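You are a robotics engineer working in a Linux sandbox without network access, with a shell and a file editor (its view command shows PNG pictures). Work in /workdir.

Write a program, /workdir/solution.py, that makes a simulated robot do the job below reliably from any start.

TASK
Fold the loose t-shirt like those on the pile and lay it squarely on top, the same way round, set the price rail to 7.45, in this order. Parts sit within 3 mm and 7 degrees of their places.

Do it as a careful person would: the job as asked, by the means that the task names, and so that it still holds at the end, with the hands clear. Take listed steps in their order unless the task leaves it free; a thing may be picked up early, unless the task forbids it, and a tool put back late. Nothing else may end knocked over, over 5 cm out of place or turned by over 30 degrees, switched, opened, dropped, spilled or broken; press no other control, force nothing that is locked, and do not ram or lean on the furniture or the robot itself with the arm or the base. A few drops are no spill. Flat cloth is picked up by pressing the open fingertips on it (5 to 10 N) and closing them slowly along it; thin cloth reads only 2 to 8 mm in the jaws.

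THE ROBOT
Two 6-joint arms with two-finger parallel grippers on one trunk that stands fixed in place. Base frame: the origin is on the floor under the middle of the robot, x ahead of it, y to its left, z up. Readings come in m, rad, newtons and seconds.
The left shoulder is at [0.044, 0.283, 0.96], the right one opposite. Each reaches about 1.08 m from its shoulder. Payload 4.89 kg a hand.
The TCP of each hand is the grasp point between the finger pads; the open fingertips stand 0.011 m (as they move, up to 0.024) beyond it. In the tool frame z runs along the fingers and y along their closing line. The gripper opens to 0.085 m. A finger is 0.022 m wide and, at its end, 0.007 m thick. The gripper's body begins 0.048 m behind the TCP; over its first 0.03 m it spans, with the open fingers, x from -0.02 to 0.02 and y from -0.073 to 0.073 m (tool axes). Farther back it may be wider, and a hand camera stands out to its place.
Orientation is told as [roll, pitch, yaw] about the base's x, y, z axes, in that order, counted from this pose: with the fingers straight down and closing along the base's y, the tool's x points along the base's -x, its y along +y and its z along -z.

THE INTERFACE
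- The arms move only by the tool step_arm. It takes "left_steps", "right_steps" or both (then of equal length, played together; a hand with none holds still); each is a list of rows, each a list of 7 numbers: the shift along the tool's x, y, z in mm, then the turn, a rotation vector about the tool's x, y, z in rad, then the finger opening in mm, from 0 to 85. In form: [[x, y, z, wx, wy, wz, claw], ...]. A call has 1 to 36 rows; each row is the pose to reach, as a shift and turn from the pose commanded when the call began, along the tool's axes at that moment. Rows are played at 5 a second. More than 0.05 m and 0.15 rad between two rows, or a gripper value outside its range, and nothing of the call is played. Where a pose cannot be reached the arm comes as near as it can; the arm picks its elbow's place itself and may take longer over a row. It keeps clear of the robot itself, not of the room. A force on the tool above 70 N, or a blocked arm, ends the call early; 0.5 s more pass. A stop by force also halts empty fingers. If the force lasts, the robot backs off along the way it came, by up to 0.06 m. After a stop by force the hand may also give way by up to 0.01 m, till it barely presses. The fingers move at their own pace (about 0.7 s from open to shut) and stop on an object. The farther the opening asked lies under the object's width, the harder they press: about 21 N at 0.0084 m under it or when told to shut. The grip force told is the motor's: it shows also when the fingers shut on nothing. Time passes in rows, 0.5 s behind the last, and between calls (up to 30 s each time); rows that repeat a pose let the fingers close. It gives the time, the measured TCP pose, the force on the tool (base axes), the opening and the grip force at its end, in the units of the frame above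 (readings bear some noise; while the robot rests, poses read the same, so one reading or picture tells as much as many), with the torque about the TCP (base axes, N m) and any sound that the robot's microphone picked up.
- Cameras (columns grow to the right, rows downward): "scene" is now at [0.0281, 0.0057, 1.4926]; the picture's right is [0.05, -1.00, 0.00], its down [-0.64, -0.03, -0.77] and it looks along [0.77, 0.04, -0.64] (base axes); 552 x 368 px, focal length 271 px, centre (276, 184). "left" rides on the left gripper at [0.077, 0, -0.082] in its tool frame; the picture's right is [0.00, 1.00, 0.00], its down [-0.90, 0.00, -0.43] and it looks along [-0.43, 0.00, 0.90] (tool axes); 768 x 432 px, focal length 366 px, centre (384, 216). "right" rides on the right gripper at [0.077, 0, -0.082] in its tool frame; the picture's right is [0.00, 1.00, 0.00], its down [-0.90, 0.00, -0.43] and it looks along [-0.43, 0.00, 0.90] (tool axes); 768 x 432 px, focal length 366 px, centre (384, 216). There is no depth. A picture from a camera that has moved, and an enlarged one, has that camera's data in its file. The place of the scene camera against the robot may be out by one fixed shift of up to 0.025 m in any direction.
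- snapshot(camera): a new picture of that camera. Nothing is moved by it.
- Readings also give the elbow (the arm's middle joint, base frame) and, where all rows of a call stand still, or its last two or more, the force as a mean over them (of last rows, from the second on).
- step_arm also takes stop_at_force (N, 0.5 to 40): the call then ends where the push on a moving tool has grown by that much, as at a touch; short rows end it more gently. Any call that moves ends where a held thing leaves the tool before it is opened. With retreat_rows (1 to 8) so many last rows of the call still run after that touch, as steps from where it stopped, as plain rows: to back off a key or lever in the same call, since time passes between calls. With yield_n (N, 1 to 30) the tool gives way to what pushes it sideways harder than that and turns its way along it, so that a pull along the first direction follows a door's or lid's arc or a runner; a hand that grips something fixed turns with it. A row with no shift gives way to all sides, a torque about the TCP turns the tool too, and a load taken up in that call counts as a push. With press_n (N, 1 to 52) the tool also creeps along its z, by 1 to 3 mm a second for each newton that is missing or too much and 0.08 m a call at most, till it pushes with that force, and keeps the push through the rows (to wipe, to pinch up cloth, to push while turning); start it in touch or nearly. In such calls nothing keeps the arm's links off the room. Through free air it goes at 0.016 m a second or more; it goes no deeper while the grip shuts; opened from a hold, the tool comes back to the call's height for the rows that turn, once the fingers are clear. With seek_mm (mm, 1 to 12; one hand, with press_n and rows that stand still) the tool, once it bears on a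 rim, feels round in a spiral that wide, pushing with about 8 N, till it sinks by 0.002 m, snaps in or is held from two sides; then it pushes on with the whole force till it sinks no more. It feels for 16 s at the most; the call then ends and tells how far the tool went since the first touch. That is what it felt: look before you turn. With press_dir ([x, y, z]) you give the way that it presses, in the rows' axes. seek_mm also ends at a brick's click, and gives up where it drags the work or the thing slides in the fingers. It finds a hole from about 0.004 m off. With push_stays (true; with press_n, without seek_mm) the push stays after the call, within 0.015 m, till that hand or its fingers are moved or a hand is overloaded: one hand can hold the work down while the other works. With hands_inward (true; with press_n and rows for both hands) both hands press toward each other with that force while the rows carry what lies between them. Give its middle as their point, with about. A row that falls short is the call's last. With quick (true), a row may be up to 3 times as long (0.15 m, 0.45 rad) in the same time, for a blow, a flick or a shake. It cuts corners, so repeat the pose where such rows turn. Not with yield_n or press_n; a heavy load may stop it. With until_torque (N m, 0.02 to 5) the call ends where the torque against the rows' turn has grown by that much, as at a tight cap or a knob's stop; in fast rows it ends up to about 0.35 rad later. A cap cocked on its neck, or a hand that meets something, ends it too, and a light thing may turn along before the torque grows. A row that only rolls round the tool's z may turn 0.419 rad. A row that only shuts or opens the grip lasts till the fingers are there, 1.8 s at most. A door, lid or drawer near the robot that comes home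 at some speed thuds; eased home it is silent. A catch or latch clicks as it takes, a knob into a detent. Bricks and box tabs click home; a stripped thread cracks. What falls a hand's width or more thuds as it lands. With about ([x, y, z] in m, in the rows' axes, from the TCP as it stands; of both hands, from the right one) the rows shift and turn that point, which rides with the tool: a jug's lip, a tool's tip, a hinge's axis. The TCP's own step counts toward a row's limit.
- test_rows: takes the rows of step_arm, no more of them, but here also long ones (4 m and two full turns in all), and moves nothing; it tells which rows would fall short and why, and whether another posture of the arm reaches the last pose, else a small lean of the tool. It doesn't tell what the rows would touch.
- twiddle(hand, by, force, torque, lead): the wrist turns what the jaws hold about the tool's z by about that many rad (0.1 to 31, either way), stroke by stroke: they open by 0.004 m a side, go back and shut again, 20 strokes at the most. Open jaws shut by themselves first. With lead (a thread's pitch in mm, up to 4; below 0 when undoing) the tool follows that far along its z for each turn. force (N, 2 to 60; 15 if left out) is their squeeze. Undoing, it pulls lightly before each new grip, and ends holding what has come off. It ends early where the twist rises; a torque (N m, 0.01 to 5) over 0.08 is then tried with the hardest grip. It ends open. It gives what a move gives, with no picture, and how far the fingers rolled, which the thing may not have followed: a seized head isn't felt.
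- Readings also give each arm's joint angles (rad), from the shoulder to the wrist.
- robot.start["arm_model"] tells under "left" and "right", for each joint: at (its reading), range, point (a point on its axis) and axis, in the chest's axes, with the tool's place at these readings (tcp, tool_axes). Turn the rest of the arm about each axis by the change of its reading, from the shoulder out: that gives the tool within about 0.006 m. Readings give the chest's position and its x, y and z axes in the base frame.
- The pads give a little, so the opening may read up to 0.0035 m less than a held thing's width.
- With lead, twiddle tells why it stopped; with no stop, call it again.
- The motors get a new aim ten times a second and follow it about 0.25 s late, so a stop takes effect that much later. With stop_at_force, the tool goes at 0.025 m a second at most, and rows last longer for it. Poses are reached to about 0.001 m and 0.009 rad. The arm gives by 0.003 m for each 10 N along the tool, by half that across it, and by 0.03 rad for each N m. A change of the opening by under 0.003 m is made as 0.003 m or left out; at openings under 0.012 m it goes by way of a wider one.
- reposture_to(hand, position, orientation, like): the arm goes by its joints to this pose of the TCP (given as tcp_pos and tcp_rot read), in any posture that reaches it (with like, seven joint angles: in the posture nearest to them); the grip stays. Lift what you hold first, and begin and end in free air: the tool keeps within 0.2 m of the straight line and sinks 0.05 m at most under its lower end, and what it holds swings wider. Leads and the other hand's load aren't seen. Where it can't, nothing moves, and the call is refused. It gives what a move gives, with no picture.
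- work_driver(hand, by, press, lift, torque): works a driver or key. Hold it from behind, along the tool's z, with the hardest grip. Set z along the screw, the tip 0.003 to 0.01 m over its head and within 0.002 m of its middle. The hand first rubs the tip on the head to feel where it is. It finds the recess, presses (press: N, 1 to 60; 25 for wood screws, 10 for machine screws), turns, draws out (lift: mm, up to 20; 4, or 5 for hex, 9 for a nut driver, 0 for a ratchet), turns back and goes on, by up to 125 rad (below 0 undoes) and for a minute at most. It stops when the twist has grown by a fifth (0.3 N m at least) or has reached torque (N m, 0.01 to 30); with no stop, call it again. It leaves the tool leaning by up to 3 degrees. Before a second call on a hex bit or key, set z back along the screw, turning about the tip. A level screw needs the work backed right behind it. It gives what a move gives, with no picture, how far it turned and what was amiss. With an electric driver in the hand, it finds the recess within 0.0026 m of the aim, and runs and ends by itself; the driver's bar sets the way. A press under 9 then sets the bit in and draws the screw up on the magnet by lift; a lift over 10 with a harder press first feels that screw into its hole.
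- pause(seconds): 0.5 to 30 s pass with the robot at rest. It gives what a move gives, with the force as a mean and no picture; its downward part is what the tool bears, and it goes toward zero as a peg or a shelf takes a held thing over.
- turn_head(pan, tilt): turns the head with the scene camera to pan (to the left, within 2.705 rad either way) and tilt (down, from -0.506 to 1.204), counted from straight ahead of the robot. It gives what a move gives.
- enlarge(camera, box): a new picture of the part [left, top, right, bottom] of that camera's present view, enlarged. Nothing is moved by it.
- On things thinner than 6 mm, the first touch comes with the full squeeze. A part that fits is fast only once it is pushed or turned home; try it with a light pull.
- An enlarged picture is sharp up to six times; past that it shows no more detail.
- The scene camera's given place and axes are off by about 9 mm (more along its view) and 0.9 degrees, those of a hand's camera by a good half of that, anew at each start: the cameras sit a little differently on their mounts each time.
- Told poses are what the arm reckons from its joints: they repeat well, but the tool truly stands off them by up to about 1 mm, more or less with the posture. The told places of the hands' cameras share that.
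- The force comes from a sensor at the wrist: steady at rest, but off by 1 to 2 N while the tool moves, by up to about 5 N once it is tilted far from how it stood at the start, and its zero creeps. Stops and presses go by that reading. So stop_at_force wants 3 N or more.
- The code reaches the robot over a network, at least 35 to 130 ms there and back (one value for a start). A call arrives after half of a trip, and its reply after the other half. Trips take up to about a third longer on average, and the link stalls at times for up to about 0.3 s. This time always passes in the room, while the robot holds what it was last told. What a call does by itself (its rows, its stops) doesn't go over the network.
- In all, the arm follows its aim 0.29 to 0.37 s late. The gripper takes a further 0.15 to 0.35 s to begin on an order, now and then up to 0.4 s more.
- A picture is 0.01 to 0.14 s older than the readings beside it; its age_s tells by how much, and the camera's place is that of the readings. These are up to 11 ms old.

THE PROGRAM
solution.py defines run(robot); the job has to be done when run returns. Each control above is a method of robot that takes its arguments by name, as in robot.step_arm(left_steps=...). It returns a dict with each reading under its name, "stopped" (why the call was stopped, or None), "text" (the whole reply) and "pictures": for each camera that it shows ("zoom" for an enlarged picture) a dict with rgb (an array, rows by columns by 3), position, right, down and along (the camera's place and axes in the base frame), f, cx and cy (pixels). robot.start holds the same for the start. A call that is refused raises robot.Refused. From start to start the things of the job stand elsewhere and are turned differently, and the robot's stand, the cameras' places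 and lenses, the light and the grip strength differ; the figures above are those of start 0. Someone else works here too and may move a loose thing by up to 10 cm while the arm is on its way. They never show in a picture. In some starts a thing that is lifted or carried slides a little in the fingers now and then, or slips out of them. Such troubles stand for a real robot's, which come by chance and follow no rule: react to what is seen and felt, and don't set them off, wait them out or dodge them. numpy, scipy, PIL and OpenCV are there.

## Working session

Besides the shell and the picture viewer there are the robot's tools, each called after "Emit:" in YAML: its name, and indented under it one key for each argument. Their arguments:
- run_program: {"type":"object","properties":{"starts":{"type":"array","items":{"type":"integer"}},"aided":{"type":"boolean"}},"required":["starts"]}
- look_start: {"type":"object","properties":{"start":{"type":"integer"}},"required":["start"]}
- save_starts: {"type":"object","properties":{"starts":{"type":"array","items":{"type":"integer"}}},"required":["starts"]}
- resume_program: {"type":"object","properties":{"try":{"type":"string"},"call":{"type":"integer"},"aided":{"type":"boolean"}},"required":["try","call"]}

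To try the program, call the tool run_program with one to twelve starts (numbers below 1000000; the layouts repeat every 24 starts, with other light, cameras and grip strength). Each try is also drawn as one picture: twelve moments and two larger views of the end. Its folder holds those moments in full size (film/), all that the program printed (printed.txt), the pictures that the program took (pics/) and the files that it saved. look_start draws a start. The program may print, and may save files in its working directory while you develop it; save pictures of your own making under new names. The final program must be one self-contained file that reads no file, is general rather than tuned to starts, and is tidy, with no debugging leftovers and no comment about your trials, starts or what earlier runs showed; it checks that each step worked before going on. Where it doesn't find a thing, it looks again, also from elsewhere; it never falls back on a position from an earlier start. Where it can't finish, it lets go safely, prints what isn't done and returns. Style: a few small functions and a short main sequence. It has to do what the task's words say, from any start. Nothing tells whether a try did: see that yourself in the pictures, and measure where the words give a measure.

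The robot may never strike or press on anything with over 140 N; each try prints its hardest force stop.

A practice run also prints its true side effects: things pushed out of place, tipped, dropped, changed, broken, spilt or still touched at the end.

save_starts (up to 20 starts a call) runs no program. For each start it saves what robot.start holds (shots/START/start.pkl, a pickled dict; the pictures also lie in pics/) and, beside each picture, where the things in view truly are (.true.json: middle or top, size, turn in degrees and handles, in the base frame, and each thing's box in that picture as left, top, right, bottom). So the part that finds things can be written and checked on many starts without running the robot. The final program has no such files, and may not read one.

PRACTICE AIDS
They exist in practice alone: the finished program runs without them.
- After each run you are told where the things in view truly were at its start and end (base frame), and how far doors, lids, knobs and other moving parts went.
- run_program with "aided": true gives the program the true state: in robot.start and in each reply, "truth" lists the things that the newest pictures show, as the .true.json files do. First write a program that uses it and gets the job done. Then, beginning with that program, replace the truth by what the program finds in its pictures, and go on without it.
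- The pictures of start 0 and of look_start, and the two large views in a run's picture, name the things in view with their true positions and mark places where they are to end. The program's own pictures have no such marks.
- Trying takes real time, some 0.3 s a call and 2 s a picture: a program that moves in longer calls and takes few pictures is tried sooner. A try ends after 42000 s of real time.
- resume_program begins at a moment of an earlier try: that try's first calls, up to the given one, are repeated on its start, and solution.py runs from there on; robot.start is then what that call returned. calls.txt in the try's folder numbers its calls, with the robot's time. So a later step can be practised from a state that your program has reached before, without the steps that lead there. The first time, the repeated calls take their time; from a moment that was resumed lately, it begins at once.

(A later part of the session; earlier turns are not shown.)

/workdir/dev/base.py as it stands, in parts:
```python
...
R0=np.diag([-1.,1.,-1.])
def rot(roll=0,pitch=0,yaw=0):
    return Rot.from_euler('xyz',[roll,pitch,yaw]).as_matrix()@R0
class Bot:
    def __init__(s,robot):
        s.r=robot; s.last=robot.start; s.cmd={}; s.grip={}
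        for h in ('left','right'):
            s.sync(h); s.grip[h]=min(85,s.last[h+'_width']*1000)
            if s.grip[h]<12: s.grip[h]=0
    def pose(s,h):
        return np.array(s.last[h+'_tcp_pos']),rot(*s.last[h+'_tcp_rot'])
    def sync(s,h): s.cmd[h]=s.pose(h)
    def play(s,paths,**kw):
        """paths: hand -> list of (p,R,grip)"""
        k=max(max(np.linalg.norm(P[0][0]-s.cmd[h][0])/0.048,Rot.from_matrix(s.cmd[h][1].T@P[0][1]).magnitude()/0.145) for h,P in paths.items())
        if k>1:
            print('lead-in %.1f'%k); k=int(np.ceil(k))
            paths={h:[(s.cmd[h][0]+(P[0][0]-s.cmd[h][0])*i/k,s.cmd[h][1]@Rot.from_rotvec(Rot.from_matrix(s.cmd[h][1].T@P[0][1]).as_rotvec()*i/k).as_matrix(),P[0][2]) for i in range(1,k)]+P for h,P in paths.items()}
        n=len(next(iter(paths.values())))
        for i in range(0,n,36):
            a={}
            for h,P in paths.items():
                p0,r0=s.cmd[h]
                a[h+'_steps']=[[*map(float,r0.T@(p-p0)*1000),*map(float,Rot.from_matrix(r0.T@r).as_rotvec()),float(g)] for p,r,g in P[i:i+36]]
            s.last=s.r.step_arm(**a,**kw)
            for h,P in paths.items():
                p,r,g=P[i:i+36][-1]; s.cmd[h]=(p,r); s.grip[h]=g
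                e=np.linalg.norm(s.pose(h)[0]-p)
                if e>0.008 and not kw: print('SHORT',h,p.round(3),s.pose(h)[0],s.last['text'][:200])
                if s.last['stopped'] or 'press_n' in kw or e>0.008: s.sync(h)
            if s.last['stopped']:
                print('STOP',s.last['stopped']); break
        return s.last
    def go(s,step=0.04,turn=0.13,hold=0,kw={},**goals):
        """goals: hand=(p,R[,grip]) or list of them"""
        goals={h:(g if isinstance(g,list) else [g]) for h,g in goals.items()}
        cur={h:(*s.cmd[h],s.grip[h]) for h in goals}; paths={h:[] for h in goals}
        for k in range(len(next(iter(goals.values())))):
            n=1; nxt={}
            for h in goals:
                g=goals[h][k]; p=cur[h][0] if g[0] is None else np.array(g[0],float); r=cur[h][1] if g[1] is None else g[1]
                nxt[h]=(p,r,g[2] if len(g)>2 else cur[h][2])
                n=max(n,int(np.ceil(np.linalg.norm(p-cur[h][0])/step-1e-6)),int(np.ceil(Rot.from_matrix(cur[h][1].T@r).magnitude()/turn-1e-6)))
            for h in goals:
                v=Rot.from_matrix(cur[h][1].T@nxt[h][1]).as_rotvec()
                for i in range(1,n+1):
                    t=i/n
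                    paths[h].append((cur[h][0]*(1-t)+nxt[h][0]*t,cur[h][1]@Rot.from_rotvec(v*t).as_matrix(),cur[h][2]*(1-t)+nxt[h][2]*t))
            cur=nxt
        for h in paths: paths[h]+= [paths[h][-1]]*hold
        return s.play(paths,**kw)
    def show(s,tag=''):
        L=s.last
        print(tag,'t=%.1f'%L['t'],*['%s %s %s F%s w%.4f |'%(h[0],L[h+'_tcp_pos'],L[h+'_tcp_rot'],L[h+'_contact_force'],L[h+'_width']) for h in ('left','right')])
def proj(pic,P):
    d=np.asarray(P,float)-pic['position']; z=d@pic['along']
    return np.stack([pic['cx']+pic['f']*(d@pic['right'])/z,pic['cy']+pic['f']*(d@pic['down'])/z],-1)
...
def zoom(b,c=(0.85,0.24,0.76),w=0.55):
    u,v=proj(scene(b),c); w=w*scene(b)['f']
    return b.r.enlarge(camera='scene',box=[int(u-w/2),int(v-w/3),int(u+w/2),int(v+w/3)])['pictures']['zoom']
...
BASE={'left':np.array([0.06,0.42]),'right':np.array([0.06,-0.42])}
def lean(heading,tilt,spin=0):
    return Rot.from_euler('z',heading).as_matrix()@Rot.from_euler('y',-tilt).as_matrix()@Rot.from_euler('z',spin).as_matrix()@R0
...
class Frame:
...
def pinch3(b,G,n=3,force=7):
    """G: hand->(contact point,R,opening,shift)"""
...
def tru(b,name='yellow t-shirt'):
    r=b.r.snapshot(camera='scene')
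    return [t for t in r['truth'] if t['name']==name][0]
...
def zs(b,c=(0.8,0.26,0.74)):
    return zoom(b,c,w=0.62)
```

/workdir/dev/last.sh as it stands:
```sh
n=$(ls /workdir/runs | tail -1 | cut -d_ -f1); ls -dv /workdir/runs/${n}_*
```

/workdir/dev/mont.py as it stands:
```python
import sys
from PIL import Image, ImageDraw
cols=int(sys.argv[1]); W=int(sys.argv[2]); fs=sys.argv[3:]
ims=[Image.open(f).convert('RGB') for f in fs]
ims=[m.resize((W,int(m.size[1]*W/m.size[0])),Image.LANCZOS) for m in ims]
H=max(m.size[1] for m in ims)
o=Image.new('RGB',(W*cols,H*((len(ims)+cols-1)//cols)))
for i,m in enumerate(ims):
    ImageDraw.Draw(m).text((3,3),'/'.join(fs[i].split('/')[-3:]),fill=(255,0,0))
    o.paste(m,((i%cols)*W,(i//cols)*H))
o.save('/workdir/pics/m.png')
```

View /workdir/pics/m.png

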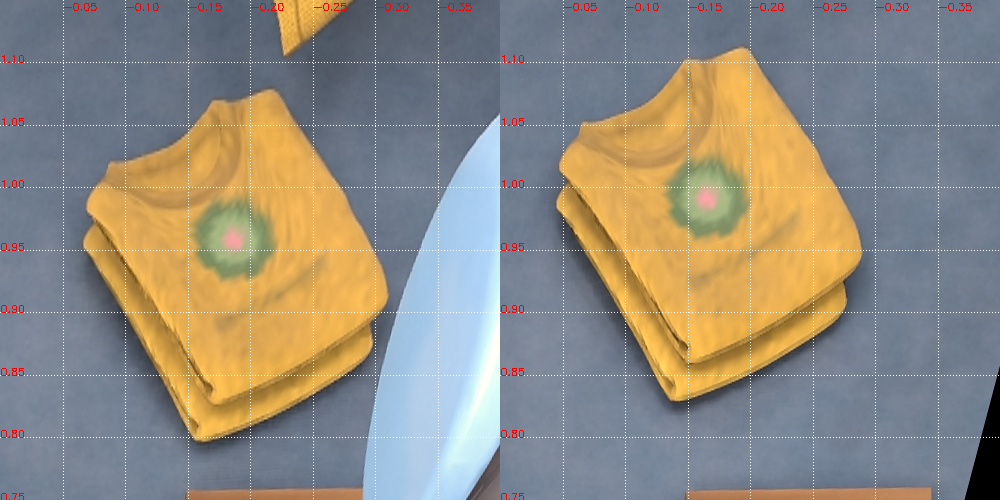

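```bash
cd /workdir; cat > dev/f2.py <<'E'
d=np.radians
def e2(a): return np.array([np.cos(a),np.sin(a),0])
def Rz(a): return Rot.from_euler('z',a).as_matrix()
def press(b,h,c0,R0_,c1,turn,op=85,force=5,h0=0.015):
    z=np.array([0,0,h0]); tip=lambda c,R:c+z-0.011*R[:,2]+[0,0,0.01*np.hypot(*R[:2,2])]
    b.go(step=0.049,**{h:[(tip(c0,R0_)+[0,0,0.08],R0_,op),(tip(c0,R0_),R0_)]})
    n=int(max(np.linalg.norm(c1-c0)/0.015,abs(turn)/0.14))+1
    P=[(*b.cmd[h],op)]*6+[(tip(c0+(c1-c0)*i/n,Rz(turn*i/n)@R0_),Rz(turn*i/n)@R0_,op) for i in range(1,n+1)]
    b.play({h:P},press_n=force); b.show('pressed')
    b.go(**{h:(b.cmd[h][0]+[0,0,0.1],None)})
def vee(s,a,pitch,roll=20):
    return Rz(a)@Rot.from_euler('y',-pitch).as_matrix()@lean(-s*d(90),d(roll),0 if s>0 else -np.pi+1e-3)
HS=(('left',1),('right',-1))
def pair(F,u,hh,pt,w,op=0):
    return {h:(F(u,s*w,hh)-0.0235*vee(s,F.a,pt)[:,2],vee(s,F.a,pt),op) for h,s in HS}
def via(b,K,**kw): return b.go(**kw,**{h:[k[h] for k in K] for h,s in HS})
E
cat > dev/e9.py <<'E'
def run(robot):
    b=Bot(robot); P0=np.array([0.948,-0.196,0.782]); P1=np.array([0.92,-0.09,0.782]); a1=d(12)
    b.go(right=([0.7,-0.2,1.0],lean(d(31),d(15))),left=([0.68,0.22,0.9],rot(yaw=d(100))),step=0.049)
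    press(b,'right',P0,lean(d(31),d(15)),P1,a1-d(31),h0=0.008)
    b.go(right=([0.6,-0.4,1.0],rot()),step=0.049)
    press(b,'left',np.array([0.69,0.22,0.75]),rot(yaw=d(100)),np.array([0.76,0.22,0.75]),0)
    press(b,'left',np.array([0.745,0.22,0.75]),rot(yaw=d(100)),np.array([0.72,0.2,0.75]),d(-205))
    b.go(left=([0.66,0.55,1.0],lean(d(-90),d(10))),right=([0.6,-0.35,1.0],lean(d(90),d(10),-np.pi+1e-3)),step=0.049); zs(b); zoom(b,P1,0.45); t=tru(b); print(t)
    C=np.array(t['corners'])[:,:2]; C=C[np.argsort(-C[:,0])[:2]]; C=C[np.argsort(C[:,1])]; e=C[1]-C[0]
    F=Frame(C.mean(0),np.arctan2(-e[0],e[1])); w=0.066; print(F.o,F.a)
    pinch3(b,{h:(F(-0.008,s*w),vee(s,F.a,0),56,-0.028*e2(F.a)) for h,s in HS},force=7); zs(b)
    via(b,[pair(F,-0.04,0.04,0,w+0.002),pair(F,-0.10,0.17,d(10),w+0.002),pair(F,-0.14,0.30,d(30),w+0.002)],step=0.02); zs(b,(0.7,0.2,0.9)); b.show()
    G=Frame(P1,a1); L=0.215; top=0.042
    via(b,[pair(G,0.11,top+L+0.03,d(50),w+0.002)],step=0.025,hold=2); zoom(b,P1+[0,0,0.1],0.6); b.show()
    via(b,[pair(G,0.105,top+L-0.02,d(50),w+0.002),pair(G,-0.098,top+0.014,d(45),w+0.002)],step=0.012,hold=1); zoom(b,P1,0.45)
    via(b,[pair(G,-0.098,top+0.014,d(45),w+0.002,30),pair(G,-0.105,top+0.018,d(45),w+0.002,30),pair(G,-0.16,top+0.04,d(45),w+0.002,30)],step=0.012)
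    b.go(left=([0.66,0.55,1.05],lean(d(-90),d(10))),right=([0.6,-0.45,1.05],lean(d(31),d(10))),step=0.049); zoom(b,P1,0.35); print(tru(b))
    press(b,'right',P1+[0,0,0.015],lean(a1,d(15)),P0+[0,0,0.015],d(31)-a1)
    b.go(right=([0.6,-0.5,1.05],rot()),step=0.049); zoom(b,P0,0.35); print(tru(b))
E
cat dev/base.py dev/f2.py dev/e9.py > solution.py
```

```text
(no output)
```

Emit:
resume_program:
  try: "010_start0"
  call: 35
  aided: true

```text
start 0: the program crashed; ended at 102 s after 7 calls; force stops 0; side effects: shop pile was pushed out of place; picture: runs/014_start0/film.png
truly, at the start (base frame, m): yellow t-shirt middle [0.864, 0.236, 0.742], its own corners (two of the hem, then the upper outer ends) [[0.639, 0.061, 0.742], [0.627, 0.394, 0.742], [0.97, 0.492, 0.743], [0.988, -0.012, 0.743]], the middle of its top edge [1.067, 0.243, 0.742], 100% lying open; price rail middle [0.727, -0.258, 0.753], turned -89.0 degrees; green pound tile middle [0.725, -0.429, 0.766], turned 48.0 degrees; red seven tile middle [0.65, -0.094, 0.766], turned -138.0 degrees; black point tile middle [0.646, -0.343, 0.766], turned -120.0 degrees; blue four tile middle [0.689, 0.025, 0.766], turned 173.0 degrees; purple five tile middle [0.644, -0.275, 0.766], turned 133.0 degrees
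truly, at the end (base frame, m): yellow t-shirt middle [0.656, 0.219, 0.752], its own corners (two of the hem, then the upper outer ends) [[0.769, 0.141, 0.764], [0.762, 0.268, 0.759], [0.685, 0.19, 0.749], [0.677, 0.251, 0.752]], the middle of its top edge [0.768, 0.213, 0.742], 28% lying open; price rail middle [0.727, -0.258, 0.753], turned -89.0 degrees; green pound tile middle [0.725, -0.429, 0.766], turned 48.0 degrees; red seven tile middle [0.65, -0.094, 0.766], turned -138.0 degrees; black point tile middle [0.646, -0.343, 0.766], turned -120.0 degrees; blue four tile middle [0.689, 0.025, 0.766], turned 173.0 degrees; purple five tile middle [0.644, -0.275, 0.766], turned 133.0 degrees; folded yellow t-shirt middle [0.925, -0.117, 0.771], turned -73.0 degrees; folded yellow t-shirt middle [0.923, -0.113, 0.75], turned -75.0 degrees
SHORT right [ 0.7 -0.2  1. ] [ 0.7139 -0.0285  0.9341] t: 89.7
left_tcp_pos: [0.7059, 0.2505, 0.8813]
left_tcp_rot: [0.196, -0.228, -3.037]
left_contact_force: [-1.2, 0.0, 0.1]
left_wrist_torque: [0.02, -0.13, 0.03]
left_width: 0.0304
left_finger_force: 0
SHORT left [0.68 0.22 0.9 ] [0.7059 0.2505 0.8813] t: 89.7
left_tcp_pos: [0.7059, 0.2505, 0.8813]
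left_tcp_rot: [0.196, -0.228, -3.037]
left_contact_force: [-1.2, 0.0, 0.1]
left_wrist_torque: [0.02, -0.13, 0.03]
left_width: 0.0304
left_finger_force: 0
pressed t=96.1 l [0.7062, 0.2504, 0.8811] [0.196, -0.228, -3.037] F[-1.2, 0.2, -0.1] w0.0304 | r [0.9198, -0.0879, 0.791] [-0.002, -0.259, 0.211] F[-1.1, -2.2, 3.6] w0.0856 |
SHORT left [0.69  0.22  0.776] [0.7055 0.2489 0.8806] t: 101.5
left_tcp_pos: [0.7055, 0.2489, 0.8806]
left_tcp_rot: [0.195, -0.222, -3.037]
left_contact_force: [-1.0, 0.3, 0.2]
left_wrist_torque: [-0.02, -0.12, 0.04]
left_width: 0.0352
left_finger_force:
Traceback (most recent call last):
  File "solution.py", line 155, in run
    press(b,'left',np.array([0.69,0.22,0.75]),rot(yaw=d(100)),np.array([0.76,0.22,0.75]),0)
    ~~~~~^^^^^^^^^^^^^^^^^^^^^^^^^^^^^^^^^^^^^^^^^^^^^^^^^^^^^^^^^^^^^^^^^^^^^^^^^^^^^^^^^^
  File "solution.py", line 142, in press
    b.play({h:P},press_n=force); b.show('pressed')
    ~~~~~~^^^^^^^^^^^^^^^^^^^^^
  File "solution.py", line 27, in play
    s.last=s.r.step_arm(**a,**kw)
           ~~~~~~~~~~~~^^^^^^^^^^
Refused: row 7 steps farther than a row can; nothing moved
```

```bash
cd /workdir; python3 dev/mont.py 3 520 $(ls $(bash dev/last.sh)/pics/*zoom.png | tail -8)
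```

```text
ls: cannot access '/workdir/runs/014_start0/pics/*zoom.png': No such file or directory
Traceback (most recent call last):
  File "/workdir/dev/mont.py", line 6, in <module>
    H=max(m.size[1] for m in ims)
ValueError: max() iterable argument is empty
```

View /workdir/pics/m.png

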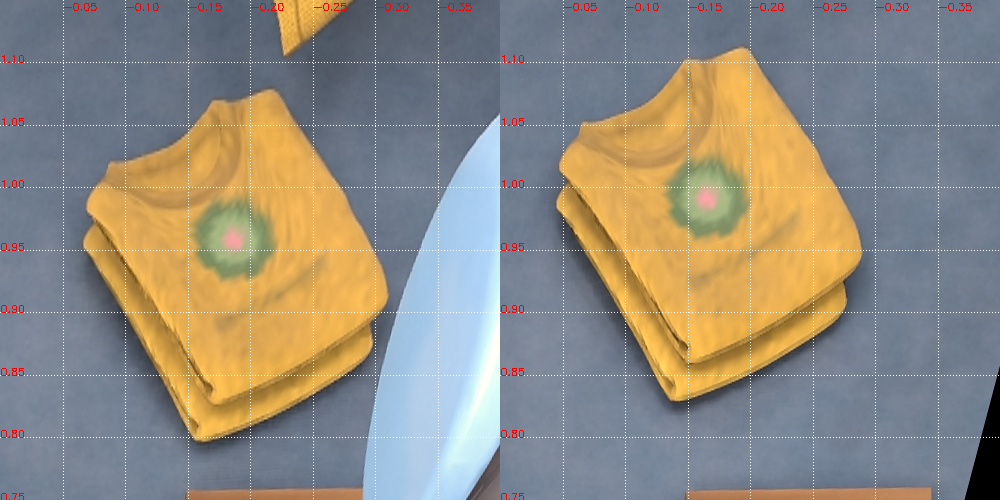

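```bash
cd /workdir; python3 - <<'E'
s=open('dev/base.py').read()
s=s.replace('''                v=Rot.from_matrix(cur[h][1].T@nxt[h][1]).as_rotvec()
                for i in range(1,n+1):
                    t=i/n
                    paths[h].append((cur[h][0]*(1-t)+nxt[h][0]*t,cur[h][1]@Rot.from_rotvec(v*t).as_matrix(),cur[h][2]*(1-t)+nxt[h][2]*t))''','''                a0,a1=angles(h,*cur[h][:2]),angles(h,*nxt[h][:2])
                for i in range(1,n+1):
                    t=i/n
                    paths[h].append((cur[h][0]*(1-t)+nxt[h][0]*t,attitude(a0*(1-t)+a1*t),cur[h][2]*(1-t)+nxt[h][2]*t))''')
s=s.replace("int(np.ceil(Rot.from_matrix(cur[h][1].T@r).magnitude()/turn-1e-6)))","int(np.ceil(np.linalg.norm(angles(h,p,r)-angles(h,*cur[h][:2]))/turn-1e-6)))")
s=s.replace('''class Bot:''','''def angles(h,p,R):
    z=R[:,2]; ax=np.cross([0,0,-1.],z); sw=ax/(np.linalg.norm(ax)+1e-12)*np.arccos(np.clip(-z[2],-1,1))
    Y=Rot.from_rotvec(-sw).as_matrix()@R@R0; c=np.arctan2(p[1]-BASE[h][1],p[0]-BASE[h][0])
    return np.array([sw[0],sw[1],(np.arctan2(Y[1,0],Y[0,0])-c+np.pi)%(2*np.pi)-np.pi+c])
def attitude(a): return Rot.from_rotvec([a[0],a[1],0]).as_matrix()@Rot.from_euler('z',a[2]).as_matrix()@R0
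class Bot:''')
s=s.replace("s.last['text'][:200])","s.last[h+'_joint angles'])")
open('dev/base.py','w').write(s)
E
cat dev/base.py dev/f2.py dev/e9.py > solution.py
```

```text
(no output)
```

Emit:
resume_program:
  try: "010_start0"
  call: 35
  aided: true

```text
start 0: the program ran to its end; ended at 166 s after 35 calls; force stops 0; side effects: shop pile was pushed out of place; picture: runs/015_start0/film.png
truly, at the start (base frame, m): yellow t-shirt middle [0.864, 0.236, 0.742], its own corners (two of the hem, then the upper outer ends) [[0.639, 0.061, 0.742], [0.627, 0.394, 0.742], [0.97, 0.492, 0.743], [0.988, -0.012, 0.743]], the middle of its top edge [1.067, 0.243, 0.742], 100% lying open; price rail middle [0.727, -0.258, 0.753], turned -89.0 degrees; green pound tile middle [0.725, -0.429, 0.766], turned 48.0 degrees; red seven tile middle [0.65, -0.094, 0.766], turned -138.0 degrees; black point tile middle [0.646, -0.343, 0.766], turned -120.0 degrees; blue four tile middle [0.689, 0.025, 0.766], turned 173.0 degrees; purple five tile middle [0.644, -0.275, 0.766], turned 133.0 degrees
truly, at the end (base frame, m): yellow t-shirt middle [0.908, -0.147, 0.792], its own corners (two of the hem, then the upper outer ends) [[0.92, 0.035, 0.748], [1.025, -0.164, 0.793], [0.936, -0.122, 0.795], [0.937, -0.175, 0.794]], the middle of its top edge [1.015, -0.121, 0.783], 31% lying open; price rail middle [0.727, -0.258, 0.753], turned -89.0 degrees; green pound tile middle [0.725, -0.429, 0.766], turned 48.0 degrees; red seven tile middle [0.65, -0.094, 0.766], turned -138.0 degrees; black point tile middle [0.646, -0.343, 0.766], turned -120.0 degrees; blue four tile middle [0.689, 0.025, 0.766], turned 173.0 degrees; purple five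 tile middle [0.644, -0.275, 0.766], turned 133.0 degrees
pressed t=98.2 l [0.6803, 0.2199, 0.9] [-0.002, -0.005, 1.745] F[0.0, -0.1, 0.3] w0.0304 | r [0.9194, -0.0876, 0.7907] [-0.002, -0.265, 0.21] F[-0.4, -1.4, 3.5] w0.0856 |
pressed t=107.8 l [0.7596, 0.22, 0.7604] [0.0, 0.004, 1.746] F[-1.4, 0.4, 1.4] w0.0851 | r [0.6013, -0.4004, 0.9997] [0.002, -0.003, -0.002] F[-0.4, 0.9, 0.2] w0.0851 |
pressed t=117.5 l [0.7212, 0.2003, 0.758] [0.007, 0.005, -1.838] F[0.6, 1.6, 6.1] w0.0856 | r [0.6013, -0.4004, 0.9996] [0.002, -0.003, -0.002] F[0.4, 0.3, -0.6] w0.0851 |
{'name': 'yellow t-shirt', 'centre': [0.755, 0.188, 0.752], 'corners': [[0.65, 0.102, 0.753], [0.856, 0.103, 0.76], [0.84, 0.286, 0.757], [0.645, 0.297, 0.751]], 'top_z': 0.776, 'own_corners': [[0.637, 0.267, 0.755], [0.648, 0.131, 0.746], [0.725, 0.217, 0.749], [0.739, 0.153, 0.756]], 'lies_open': 0.28, 'neck': [0.647, 0.188, 0.742]}
[0.848  0.1945] 0.08720992553091027
shut [0.0084, 0.0077]
 t=135.5 l [0.6897, 0.2546, 1.0545] [0.548, -0.304, -1.669] F[-0.3, -8.5, -1.1] w0.0079 | r [0.7027, 0.1078, 1.0524] [0.543, 0.304, -1.299] F[-1.0, 7.5, -1.3] w0.0068 |
SHORT right [ 1.027 -0.145  1.041] [ 1.0256 -0.1416  1.0331] [0.033, 1.03, 0.0, 0.723, 2.566, 1.089, 1.442]
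 t=140.1 l [0.9942, 0.0009, 1.0357] [0.897, -0.225, -1.639] F[1.2, -7.2, -1.6] w0.0077 | r [1.0256, -0.1416, 1.0331] [0.895, 0.225, -1.089] F[-1.7, 6.8, -0.8] w0.0068 |
{'name': 'yellow t-shirt', 'centre': [0.894, -0.093, 0.789], 'corners': [[0.826, -0.201, 0.804], [1.024, -0.157, 0.806], [0.952, 0.054, 0.754], [0.78, -0.032, 0.788]], 'top_z': 0.815, 'own_corners': [[0.952, 0.054, 0.754], [1.011, -0.13, 0.791], [0.929, -0.065, 0.79], [0.926, -0.115, 0.797]], 'lies_open': 0.3, 'neck': [1.005, -0.061, 0.783]}
pressed t=161.6 l [0.659, 0.5495, 1.0464] [-0.002, -0.171, -1.57] F[-1.5, -0.4, 0.4] w0.0297 | r [0.9538, -0.1977, 0.803] [0.003, -0.267, 0.539] F[-0.6, 3.6, 3.0] w0.0851 |
lead-in 1.0
{'name': 'yellow t-shirt', 'centre': [0.908, -0.147, 0.792], 'corners': [[0.86, -0.253, 0.792], [1.055, -0.161, 0.786], [0.92, 0.035, 0.748], [0.804, -0.075, 0.803]], 'top_z': 0.841, 'own_corners': [[0.92, 0.035, 0.748], [1.025, -0.164, 0.793], [0.936, -0.122, 0.795], [0.937, -0.175, 0.794]], 'lies_open': 0.31, 'neck': [1.015, -0.121, 0.783]}
```

```bash
cd /workdir; rm pics/m.png; python3 dev/mont.py 3 520 $(ls $(bash dev/last.sh)/pics/*zoom.png | tail -8)
```

```text
(no output)
```

View /workdir/pics/m.png

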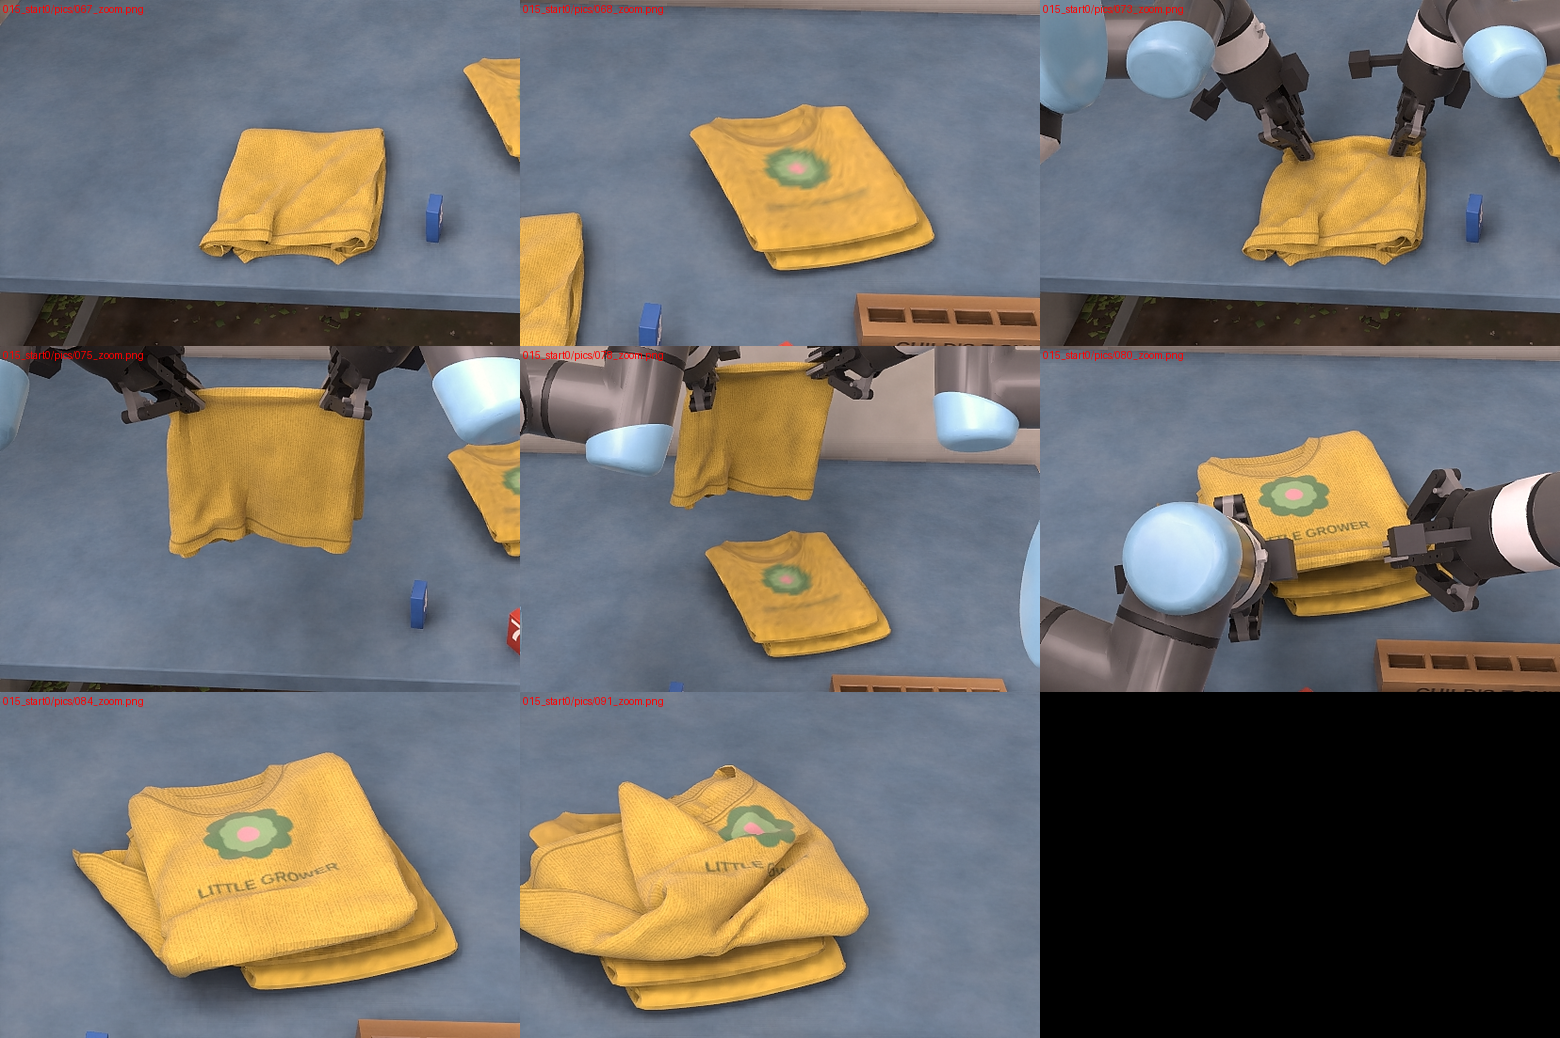

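```bash
cd /workdir; cat > dev/e10.py <<'E'
d=np.radians
def run(robot):
    b=Bot(robot); log=[]
    def snap(tag,cam):
        r=robot.snapshot(camera=cam); p=dict(r['pictures'][cam]); log.append(dict(tag=tag,pic=p,truth=r['truth'],pose={h:b.pose(h) for h in BASE}))
    b.go(step=0.049,turn=0.14,left=([0.55,0.68,1.1],rot(),85),right=([0.62,-0.25,1.08],rot(),85),hold=1); snap('v1','right')
    for tag,p,R in (('v2',[0.74,-0.28,1.06],rot(yaw=d(90))),('v4',[0.76,-0.22,1.06],rot(yaw=d(170))),('v5',[0.66,0.08,1.15],lean(d(20),d(12))),('v6',[0.72,-0.2,1.12],lean(0,d(10))),('v3',[0.74,-0.12,1.06],rot(yaw=d(-90)))):
        b.go(step=0.049,turn=0.14,right=(p,R),hold=1); snap(tag,'right')
    T={t['name']:t for l in log for t in l['truth']}
    t=T['price rail']; a=d(t['yaw']+90)
    b.go(step=0.049,turn=0.14,right=(np.array(t['centre'])+[0,0,0.12],rot(yaw=a-d(90))),hold=1); snap('rail90','right')
    b.go(step=0.049,turn=0.14,right=(np.array(t['centre'])+[0,0,0.12],rot(yaw=a)),hold=1); snap('rail0','right')
    t=T['red seven tile']; a=d((t['yaw']+90)%180-90)
    b.go(step=0.049,turn=0.14,right=(np.array(t['centre'])+[0,0,0.11],rot(yaw=a)),hold=1); snap('tile','right')
    b.go(step=0.049,turn=0.14,right=[(b.cmd['right'][0]+[0,0,0.1],None),([0.5,-0.68,1.1],rot())],hold=1); snap('scene','scene')
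    sc=log[-1]['pic']
    for tag,c in (('zl',(0.83,0.25,0.74)),('zr',(0.8,-0.23,0.74))):
        u,v=proj(sc,c); w=0.8*sc['f']
        r=robot.enlarge(camera='scene',box=[int(u-w/2),int(v-w/3),int(u+w/2),int(v+w/3)]); log.append(dict(tag=tag,pic=dict(r['pictures']['zoom']),truth=r['truth']))
    pickle.dump(log,open('log.pkl','wb'))
E
cat dev/base.py dev/e10.py > solution.py
```

```text
(no output)
```

Emit:
run_program:
  starts: [0,1,2,3,4,5,6,7,8,9,10,11]
  aided: true

```text
start 0: the program ran to its end; ended at 32 s after 22 calls; force stops 0; side effects: none; picture: runs/016_start0/film.png
truly, at the start (base frame, m): yellow t-shirt middle [0.864, 0.236, 0.742], its own corners (two of the hem, then the upper outer ends) [[0.639, 0.061, 0.742], [0.627, 0.394, 0.742], [0.97, 0.492, 0.743], [0.988, -0.012, 0.743]], the middle of its top edge [1.067, 0.243, 0.742], 100% lying open; price rail middle [0.727, -0.258, 0.753], turned -89.0 degrees; green pound tile middle [0.725, -0.429, 0.766], turned 48.0 degrees; red seven tile middle [0.65, -0.094, 0.766], turned -138.0 degrees; black point tile middle [0.646, -0.343, 0.766], turned -120.0 degrees; blue four tile middle [0.689, 0.025, 0.766], turned 173.0 degrees; purple five tile middle [0.644, -0.275, 0.766], turned 133.0 degrees
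truly, at the end (base frame, m): yellow t-shirt middle [0.864, 0.236, 0.742], its own corners (two of the hem, then the upper outer ends) [[0.639, 0.061, 0.742], [0.627, 0.394, 0.742], [0.97, 0.492, 0.743], [0.988, -0.012, 0.743]], the middle of its top edge [1.067, 0.243, 0.742], 100% lying open; price rail middle [0.727, -0.258, 0.753], turned -89.0 degrees; green pound tile middle [0.725, -0.429, 0.766], turned 48.0 degrees; red seven tile middle [0.65, -0.094, 0.766], turned -138.0 degrees; black point tile middle [0.646, -0.343, 0.766], turned -120.0 degrees; blue four tile middle [0.689, 0.025, 0.766], turned 173.0 degrees; purple five tile middle [0.644, -0.275, 0.766], turned 133.0 degrees; blue seed tube middle [0.736, -0.85, 0.769], turned -90.0 degrees

start 1: the program ran to its end; ended at 40 s after 22 calls; force stops 0; side effects: none; picture: runs/016_start1/film.png
truly, at the start (base frame, m): yellow t-shirt middle [0.928, 0.319, 0.742], its own corners (two of the hem, then the upper outer ends) [[0.674, 0.19, 0.742], [0.725, 0.519, 0.742], [1.08, 0.55, 0.743], [1.003, 0.052, 0.743]], the middle of its top edge [1.129, 0.288, 0.742], 100% lying open; price rail middle [0.69, -0.257, 0.753], turned 82.0 degrees; green pound tile middle [0.7, 0.069, 0.766], turned 41.0 degrees; red seven tile middle [0.726, 0.003, 0.766], turned 164.0 degrees; black point tile middle [0.778, -0.089, 0.766], turned 19.0 degrees; blue four tile middle [0.706, -0.083, 0.766], turned -57.0 degrees; purple five tile middle [0.635, -0.063, 0.766], turned 136.0 degrees
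truly, at the end (base frame, m): yellow t-shirt middle [0.928, 0.319, 0.742], its own corners (two of the hem, then the upper outer ends) [[0.674, 0.19, 0.742], [0.725, 0.519, 0.742], [1.08, 0.55, 0.743], [1.003, 0.052, 0.743]], the middle of its top edge [1.129, 0.288, 0.742], 100% lying open; price rail middle [0.69, -0.257, 0.753], turned 82.0 degrees; green pound tile middle [0.7, 0.069, 0.766], turned 41.0 degrees; red seven tile middle [0.726, 0.003, 0.766], turned 164.0 degrees; black point tile middle [0.778, -0.089, 0.766], turned 19.0 degrees; blue four tile middle [0.706, -0.083, 0.766], turned -57.0 degrees; purple five tile middle [0.635, -0.063, 0.766], turned 136.0 degrees; blue seed tube middle [0.736, -0.75, 0.769], turned -90.0 degrees; purple seed tube middle [0.669, -0.882, 0.769], turned -90.0 degrees; dust blower middle [0.736, -0.816, 0.782], turned -90.0 degrees

start 2: the program ran to its end; ended at 35 s after 22 calls; force stops 0; side effects: none; picture: runs/016_start2/film.png
truly, at the start (base frame, m): yellow t-shirt middle [0.891, 0.198, 0.742], its own corners (two of the hem, then the upper outer ends) [[0.657, 0.035, 0.742], [0.662, 0.368, 0.742], [1.01, 0.448, 0.743], [1.002, -0.057, 0.743]], the middle of its top edge [1.094, 0.194, 0.742], 100% lying open; price rail middle [0.715, -0.324, 0.753], turned -97.0 degrees; green pound tile middle [0.675, -0.054, 0.766], turned -147.0 degrees; red seven tile middle [0.695, -0.152, 0.766], turned 82.0 degrees; black point tile middle [0.653, -0.463, 0.766], turned 44.0 degrees; blue four tile middle [0.631, -0.044, 0.766], turned 72.0 degrees; purple five tile middle [0.649, -0.337, 0.766], turned -95.0 degrees
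truly, at the end (base frame, m): yellow t-shirt middle [0.891, 0.198, 0.742], its own corners (two of the hem, then the upper outer ends) [[0.657, 0.035, 0.742], [0.662, 0.368, 0.742], [1.01, 0.448, 0.743], [1.002, -0.057, 0.743]], the middle of its top edge [1.094, 0.194, 0.742], 100% lying open; price rail middle [0.715, -0.324, 0.753], turned -97.0 degrees; green pound tile middle [0.675, -0.054, 0.766], turned -147.0 degrees; red seven tile middle [0.695, -0.152, 0.766], turned 82.0 degrees; black point tile middle [0.653, -0.463, 0.766], turned 44.0 degrees; blue four tile middle [0.631, -0.044, 0.766], turned 72.0 degrees; purple five tile middle [0.649, -0.337, 0.766], turned -95.0 degrees

start 3: the program ran to its end; ended at 32 s after 22 calls; force stops 0; side effects: none; picture: runs/016_start3/film.png
truly, at the start (base frame, m): yellow t-shirt middle [0.959, 0.345, 0.742], its own corners (two of the hem, then the upper outer ends) [[0.709, 0.207, 0.742], [0.749, 0.538, 0.742], [1.104, 0.582, 0.743], [1.043, 0.081, 0.743]], the middle of its top edge [1.161, 0.32, 0.742], 100% lying open; price rail middle [0.77, -0.16, 0.753], turned -90.0 degrees; green pound tile middle [0.691, -0.195, 0.766], turned 0.0 degrees; red seven tile middle [0.714, -0.028, 0.766], turned -56.0 degrees; black point tile middle [0.698, -0.274, 0.766], turned -115.0 degrees; blue four tile middle [0.707, -0.133, 0.766], turned -127.0 degrees; purple five tile middle [0.811, 0.099, 0.766], turned -137.0 degrees
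truly, at the end (base frame, m): yellow t-shirt middle [0.959, 0.345, 0.742], its own corners (two of the hem, then the upper outer ends) [[0.709, 0.207, 0.742], [0.749, 0.538, 0.742], [1.104, 0.582, 0.743], [1.043, 0.081, 0.743]], the middle of its top edge [1.161, 0.32, 0.742], 100% lying open; price rail middle [0.77, -0.16, 0.753], turned -90.0 degrees; green pound tile middle [0.691, -0.195, 0.766], turned 0.0 degrees; red seven tile middle [0.714, -0.028, 0.766], turned -56.0 degrees; black point tile middle [0.698, -0.274, 0.766], turned -115.0 degrees; blue four tile middle [0.707, -0.133, 0.766], turned -127.0 degrees; purple five tile middle [0.811, 0.099, 0.766], turned -137.0 degrees; blue seed tube middle [0.786, -0.75, 0.769], turned -90.0 degrees; purple seed tube middle [0.719, -0.882, 0.769], turned -90.0 degrees
lead-in 1.0

start 4: the program ran to its end; ended at 31 s after 22 calls; force stops 0; side effects: none; picture: runs/016_start4/film.png
truly, at the start (base frame, m): yellow t-shirt middle [0.87, 0.229, 0.742], its own corners (two of the hem, then the upper outer ends) [[0.641, 0.059, 0.742], [0.636, 0.392, 0.742], [0.981, 0.483, 0.743], [0.989, -0.021, 0.743]], the middle of its top edge [1.073, 0.232, 0.742], 100% lying open; price rail middle [0.699, -0.239, 0.753], turned -87.0 degrees; green pound tile middle [0.636, -0.165, 0.766], turned 38.0 degrees; red seven tile middle [0.625, -0.298, 0.766], turned -43.0 degrees; black point tile middle [0.667, -0.406, 0.766], turned -137.0 degrees; blue four tile middle [0.664, -0.105, 0.766], turned 39.0 degrees; purple five tile middle [0.619, -0.372, 0.766], turned 88.0 degrees
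truly, at the end (base frame, m): yellow t-shirt middle [0.87, 0.229, 0.742], its own corners (two of the hem, then the upper outer ends) [[0.641, 0.059, 0.742], [0.636, 0.392, 0.742], [0.981, 0.483, 0.743], [0.989, -0.021, 0.743]], the middle of its top edge [1.073, 0.232, 0.742], 100% lying open; price rail middle [0.699, -0.239, 0.753], turned -87.0 degrees; green pound tile middle [0.636, -0.165, 0.766], turned 38.0 degrees; red seven tile middle [0.625, -0.298, 0.766], turned -43.0 degrees; black point tile middle [0.667, -0.406, 0.766], turned -137.0 degrees; blue four tile middle [0.664, -0.105, 0.766], turned 39.0 degrees; purple five tile middle [0.619, -0.372, 0.766], turned 88.0 degrees; blue seed tube middle [0.736, -0.85, 0.769], turned -90.0 degrees

start 5: the program ran to its end; ended at 33 s after 22 calls; force stops 0; side effects: none; picture: runs/016_start5/film.png
truly, at the start (base frame, m): yellow t-shirt middle [0.894, 0.246, 0.742], its own corners (two of the hem, then the upper outer ends) [[0.656, 0.091, 0.742], [0.672, 0.424, 0.742], [1.02, 0.487, 0.743], [0.998, -0.01, 0.743]], the middle of its top edge [1.097, 0.238, 0.742], 100% lying open; price rail middle [0.722, -0.24, 0.753], turned -89.0 degrees; green pound tile middle [0.655, -0.205, 0.766], turned 78.0 degrees; red seven tile middle [0.765, -0.02, 0.766], turned 93.0 degrees; black point tile middle [0.754, -0.419, 0.766], turned -49.0 degrees; blue four tile middle [0.757, -0.069, 0.766], turned -74.0 degrees; purple five tile middle [0.693, -0.374, 0.766], turned 58.0 degrees; folded yellow t-shirt middle [0.948, -0.249, 0.771], turned -83.0 degrees; folded yellow t-shirt middle [0.948, -0.241, 0.75], turned -86.0 degrees
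truly, at the end (base frame, m): yellow t-shirt middle [0.894, 0.246, 0.742], its own corners (two of the hem, then the upper outer ends) [[0.656, 0.091, 0.742], [0.672, 0.424, 0.742], [1.02, 0.487, 0.743], [0.998, -0.01, 0.743]], the middle of its top edge [1.097, 0.238, 0.742], 100% lying open; price rail middle [0.722, -0.24, 0.753], turned -89.0 degrees; green pound tile middle [0.655, -0.205, 0.766], turned 78.0 degrees; red seven tile middle [0.765, -0.02, 0.766], turned 93.0 degrees; black point tile middle [0.754, -0.419, 0.766], turned -49.0 degrees; blue four tile middle [0.757, -0.069, 0.766], turned -74.0 degrees; purple five tile middle [0.693, -0.374, 0.766], turned 58.0 degrees; blue seed tube middle [0.736, -0.85, 0.769], turned -90.0 degrees

start 6: the program ran to its end; ended at 31 s after 22 calls; force stops 0; side effects: none; picture: runs/016_start6/film.png
truly, at the start (base frame, m): yellow t-shirt middle [0.875, 0.258, 0.742], its own corners (two of the hem, then the upper outer ends) [[0.638, 0.099, 0.742], [0.649, 0.431, 0.742], [0.998, 0.506, 0.743], [0.982, 0.002, 0.743]], the middle of its top edge [1.078, 0.251, 0.742], 100% lying open; price rail middle [0.72, -0.26, 0.753], turned -90.0 degrees; green pound tile middle [0.798, -0.356, 0.766], turned 6.0 degrees; red seven tile middle [0.659, -0.167, 0.766], turned -165.0 degrees; black point tile middle [0.837, -0.005, 0.766], turned 168.0 degrees; blue four tile middle [0.633, -0.011, 0.766], turned -42.0 degrees; purple five tile middle [0.77, -0.104, 0.766], turned -11.0 degrees
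truly, at the end (base frame, m): yellow t-shirt middle [0.875, 0.258, 0.742], its own corners (two of the hem, then the upper outer ends) [[0.638, 0.099, 0.742], [0.649, 0.431, 0.742], [0.998, 0.506, 0.743], [0.982, 0.002, 0.743]], the middle of its top edge [1.078, 0.251, 0.742], 100% lying open; price rail middle [0.72, -0.26, 0.753], turned -90.0 degrees; green pound tile middle [0.798, -0.356, 0.766], turned 6.0 degrees; red seven tile middle [0.659, -0.167, 0.766], turned -165.0 degrees; black point tile middle [0.837, -0.005, 0.766], turned 168.0 degrees; blue four tile middle [0.633, -0.011, 0.766], turned -42.0 degrees; purple five tile middle [0.77, -0.104, 0.766], turned -11.0 degrees; blue seed tube middle [0.736, -0.85, 0.769], turned -90.0 degrees

start 7: the program ran to its end; ended at 32 s after 22 calls; force stops 0; side effects: none; picture: runs/016_start7/film.png
truly, at the start (base frame, m): yellow t-shirt middle [0.887, 0.335, 0.742], its own corners (two of the hem, then the upper outer ends) [[0.652, 0.174, 0.742], [0.66, 0.507, 0.742], [1.008, 0.585, 0.743], [0.996, 0.081, 0.743]], the middle of its top edge [1.09, 0.331, 0.742], 100% lying open; price rail middle [0.691, -0.182, 0.753], turned -93.0 degrees; green pound tile middle [0.771, -0.358, 0.766], turned -25.0 degrees; red seven tile middle [0.721, 0.081, 0.766], turned -142.0 degrees; black point tile middle [0.622, 0.152, 0.766], turned 20.0 degrees; blue four tile middle [0.636, -0.095, 0.766], turned 95.0 degrees; purple five tile middle [0.787, 0.082, 0.766], turned -117.0 degrees; folded yellow t-shirt middle [0.922, -0.1, 0.771], turned -93.0 degrees; folded yellow t-shirt middle [0.92, -0.1, 0.75], turned -96.0 degrees
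truly, at the end (base frame, m): yellow t-shirt middle [0.887, 0.335, 0.742], its own corners (two of the hem, then the upper outer ends) [[0.652, 0.174, 0.742], [0.66, 0.507, 0.742], [1.008, 0.585, 0.743], [0.996, 0.081, 0.743]], the middle of its top edge [1.09, 0.331, 0.742], 100% lying open; price rail middle [0.691, -0.182, 0.753], turned -93.0 degrees; green pound tile middle [0.771, -0.358, 0.766], turned -25.0 degrees; red seven tile middle [0.721, 0.081, 0.766], turned -142.0 degrees; black point tile middle [0.622, 0.152, 0.766], turned 20.0 degrees; blue four tile middle [0.636, -0.095, 0.766], turned 95.0 degrees; purple five tile middle [0.787, 0.082, 0.766], turned -117.0 degrees; blue seed tube middle [0.736, -0.75, 0.769], turned -90.0 degrees; purple seed tube middle [0.669, -0.882, 0.769], turned -90.0 degrees; dust blower middle [0.736, -0.816, 0.782], turned -90.0 degrees
lead-in 1.0

start 8: the program ran to its end; ended at 34 s after 22 calls; force stops 0; side effects: none; picture: runs/016_start8/film.png
truly, at the start (base frame, m): yellow t-shirt middle [0.87, 0.253, 0.742], its own corners (two of the hem, then the upper outer ends) [[0.645, 0.077, 0.742], [0.632, 0.41, 0.742], [0.975, 0.51, 0.743], [0.995, 0.005, 0.743]], the middle of its top edge [1.073, 0.261, 0.742], 100% lying open; price rail middle [0.704, -0.263, 0.753], turned -90.0 degrees; green pound tile middle [0.645, -0.245, 0.766], turned -99.0 degrees; red seven tile middle [0.788, -0.01, 0.766], turned -168.0 degrees; black point tile middle [0.816, -0.098, 0.766], turned 73.0 degrees; blue four tile middle [0.653, -0.083, 0.766], turned 175.0 degrees; purple five tile middle [0.747, -0.12, 0.766], turned 167.0 degrees; folded yellow t-shirt middle [0.915,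 -0.29, 0.771], turned -75.0 degrees; folded yellow t-shirt middle [0.914, -0.281, 0.75], turned -78.0 degrees
truly, at the end (base frame, m): yellow t-shirt middle [0.87, 0.253, 0.742], its own corners (two of the hem, then the upper outer ends) [[0.645, 0.077, 0.742], [0.632, 0.41, 0.742], [0.975, 0.51, 0.743], [0.995, 0.005, 0.743]], the middle of its top edge [1.073, 0.261, 0.742], 100% lying open; price rail middle [0.704, -0.263, 0.753], turned -90.0 degrees; green pound tile middle [0.645, -0.245, 0.766], turned -99.0 degrees; red seven tile middle [0.788, -0.01, 0.766], turned -168.0 degrees; black point tile middle [0.816, -0.098, 0.766], turned 73.0 degrees; blue four tile middle [0.653, -0.083, 0.766], turned 175.0 degrees; purple five tile middle [0.747, -0.12, 0.766], turned 167.0 degrees; blue seed tube middle [0.736, -0.85, 0.769], turned -90.0 degrees

start 9: the program ran to its end; ended at 33 s after 22 calls; force stops 0; side effects: none; picture: runs/016_start9/film.png
truly, at the start (base frame, m): yellow t-shirt middle [0.861, 0.34, 0.742], its own corners (two of the hem, then the upper outer ends) [[0.622, 0.185, 0.742], [0.638, 0.518, 0.742], [0.988, 0.587, 0.743], [0.964, 0.083, 0.743]], the middle of its top edge [1.064, 0.331, 0.742], 100% lying open; price rail middle [0.709, -0.293, 0.753], turned -87.0 degrees; green pound tile middle [0.621, -0.218, 0.766], turned -2.0 degrees; red seven tile middle [0.724, -0.06, 0.766], turned -131.0 degrees; black point tile middle [0.775, -0.014, 0.766], turned 119.0 degrees; blue four tile middle [0.682, -0.004, 0.766], turned -85.0 degrees; purple five tile middle [0.645, -0.313, 0.766], turned 48.0 degrees
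truly, at the end (base frame, m): yellow t-shirt middle [0.861, 0.34, 0.742], its own corners (two of the hem, then the upper outer ends) [[0.622, 0.185, 0.742], [0.638, 0.518, 0.742], [0.988, 0.587, 0.743], [0.964, 0.083, 0.743]], the middle of its top edge [1.064, 0.331, 0.742], 100% lying open; price rail middle [0.709, -0.293, 0.753], turned -87.0 degrees; green pound tile middle [0.621, -0.218, 0.766], turned -2.0 degrees; red seven tile middle [0.724, -0.06, 0.766], turned -131.0 degrees; black point tile middle [0.775, -0.014, 0.766], turned 119.0 degrees; blue four tile middle [0.682, -0.004, 0.766], turned -85.0 degrees; purple five tile middle [0.645, -0.313, 0.766], turned 48.0 degrees; blue seed tube middle [0.736, -0.75, 0.769], turned -90.0 degrees; purple seed tube middle [0.669, -0.882, 0.769], turned -90.0 degrees; dust blower middle [0.736, -0.816, 0.782], turned -90.0 degrees
lead-in 1.0

start 10: the program ran to its end; ended at 34 s after 22 calls; force stops 0; side effects: none; picture: runs/016_start10/film.png
truly, at the start (base frame, m): yellow t-shirt middle [0.923, 0.347, 0.742], its own corners (two of the hem, then the upper outer ends) [[0.668, 0.219, 0.742], [0.72, 0.548, 0.742], [1.076, 0.578, 0.743], [0.996, 0.08, 0.742]], the middle of its top edge [1.123, 0.315, 0.742], 100% lying open; price rail middle [0.763, -0.166, 0.753], turned -90.0 degrees; green pound tile middle [0.702, -0.129, 0.766], turned 102.0 degrees; red seven tile middle [0.713, 0.069, 0.766], turned 101.0 degrees; black point tile middle [0.792, 0.026, 0.766], turned -130.0 degrees; blue four tile middle [0.853, 0.122, 0.766], turned 116.0 degrees; purple five tile middle [0.745, -0.013, 0.766], turned -91.0 degrees
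truly, at the end (base frame, m): yellow t-shirt middle [0.923, 0.347, 0.742], its own corners (two of the hem, then the upper outer ends) [[0.668, 0.219, 0.742], [0.72, 0.548, 0.742], [1.076, 0.578, 0.743], [0.996, 0.08, 0.742]], the middle of its top edge [1.123, 0.315, 0.742], 100% lying open; price rail middle [0.763, -0.166, 0.753], turned -90.0 degrees; green pound tile middle [0.702, -0.129, 0.766], turned 102.0 degrees; red seven tile middle [0.713, 0.069, 0.766], turned 101.0 degrees; black point tile middle [0.792, 0.026, 0.766], turned -130.0 degrees; blue four tile middle [0.853, 0.122, 0.766], turned 116.0 degrees; purple five tile middle [0.745, -0.013, 0.766], turned -91.0 degrees; blue seed tube middle [0.786, -0.75, 0.769], turned -90.0 degrees; purple seed tube middle [0.719, -0.882, 0.769], turned -90.0 degrees
lead-in 1.0
lead-in 1.0

start 11: the program ran to its end; ended at 34 s after 22 calls; force stops 0; side effects: none; picture: runs/016_start11/film.png
truly, at the start (base frame, m): yellow t-shirt middle [0.862, 0.259, 0.742], its own corners (two of the hem, then the upper outer ends) [[0.63, 0.093, 0.742], [0.631, 0.426, 0.742], [0.978, 0.511, 0.743], [0.977, 0.006, 0.743]], the middle of its top edge [1.065, 0.258, 0.742], 100% lying open; price rail middle [0.705, -0.217, 0.753], turned -92.0 degrees; green pound tile middle [0.641, -0.248, 0.766], turned -2.0 degrees; red seven tile middle [0.77, 0.017, 0.766], turned -133.0 degrees; black point tile middle [0.682, -0.407, 0.766], turned 63.0 degrees; blue four tile middle [0.748, -0.369, 0.766], turned -148.0 degrees; purple five tile middle [0.646, -0.188, 0.766], turned -62.0 degrees
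truly, at the end (base frame, m): yellow t-shirt middle [0.862, 0.259, 0.742], its own corners (two of the hem, then the upper outer ends) [[0.63, 0.093, 0.742], [0.631, 0.426, 0.742], [0.978, 0.511, 0.743], [0.977, 0.006, 0.743]], the middle of its top edge [1.065, 0.258, 0.742], 100% lying open; price rail middle [0.705, -0.217, 0.753], turned -92.0 degrees; green pound tile middle [0.641, -0.248, 0.766], turned -2.0 degrees; red seven tile middle [0.77, 0.017, 0.766], turned -133.0 degrees; black point tile middle [0.682, -0.407, 0.766], turned 63.0 degrees; blue four tile middle [0.748, -0.369, 0.766], turned -148.0 degrees; purple five tile middle [0.646, -0.188, 0.766], turned -62.0 degrees; blue seed tube middle [0.736, -0.85, 0.769], turned -90.0 degrees
```

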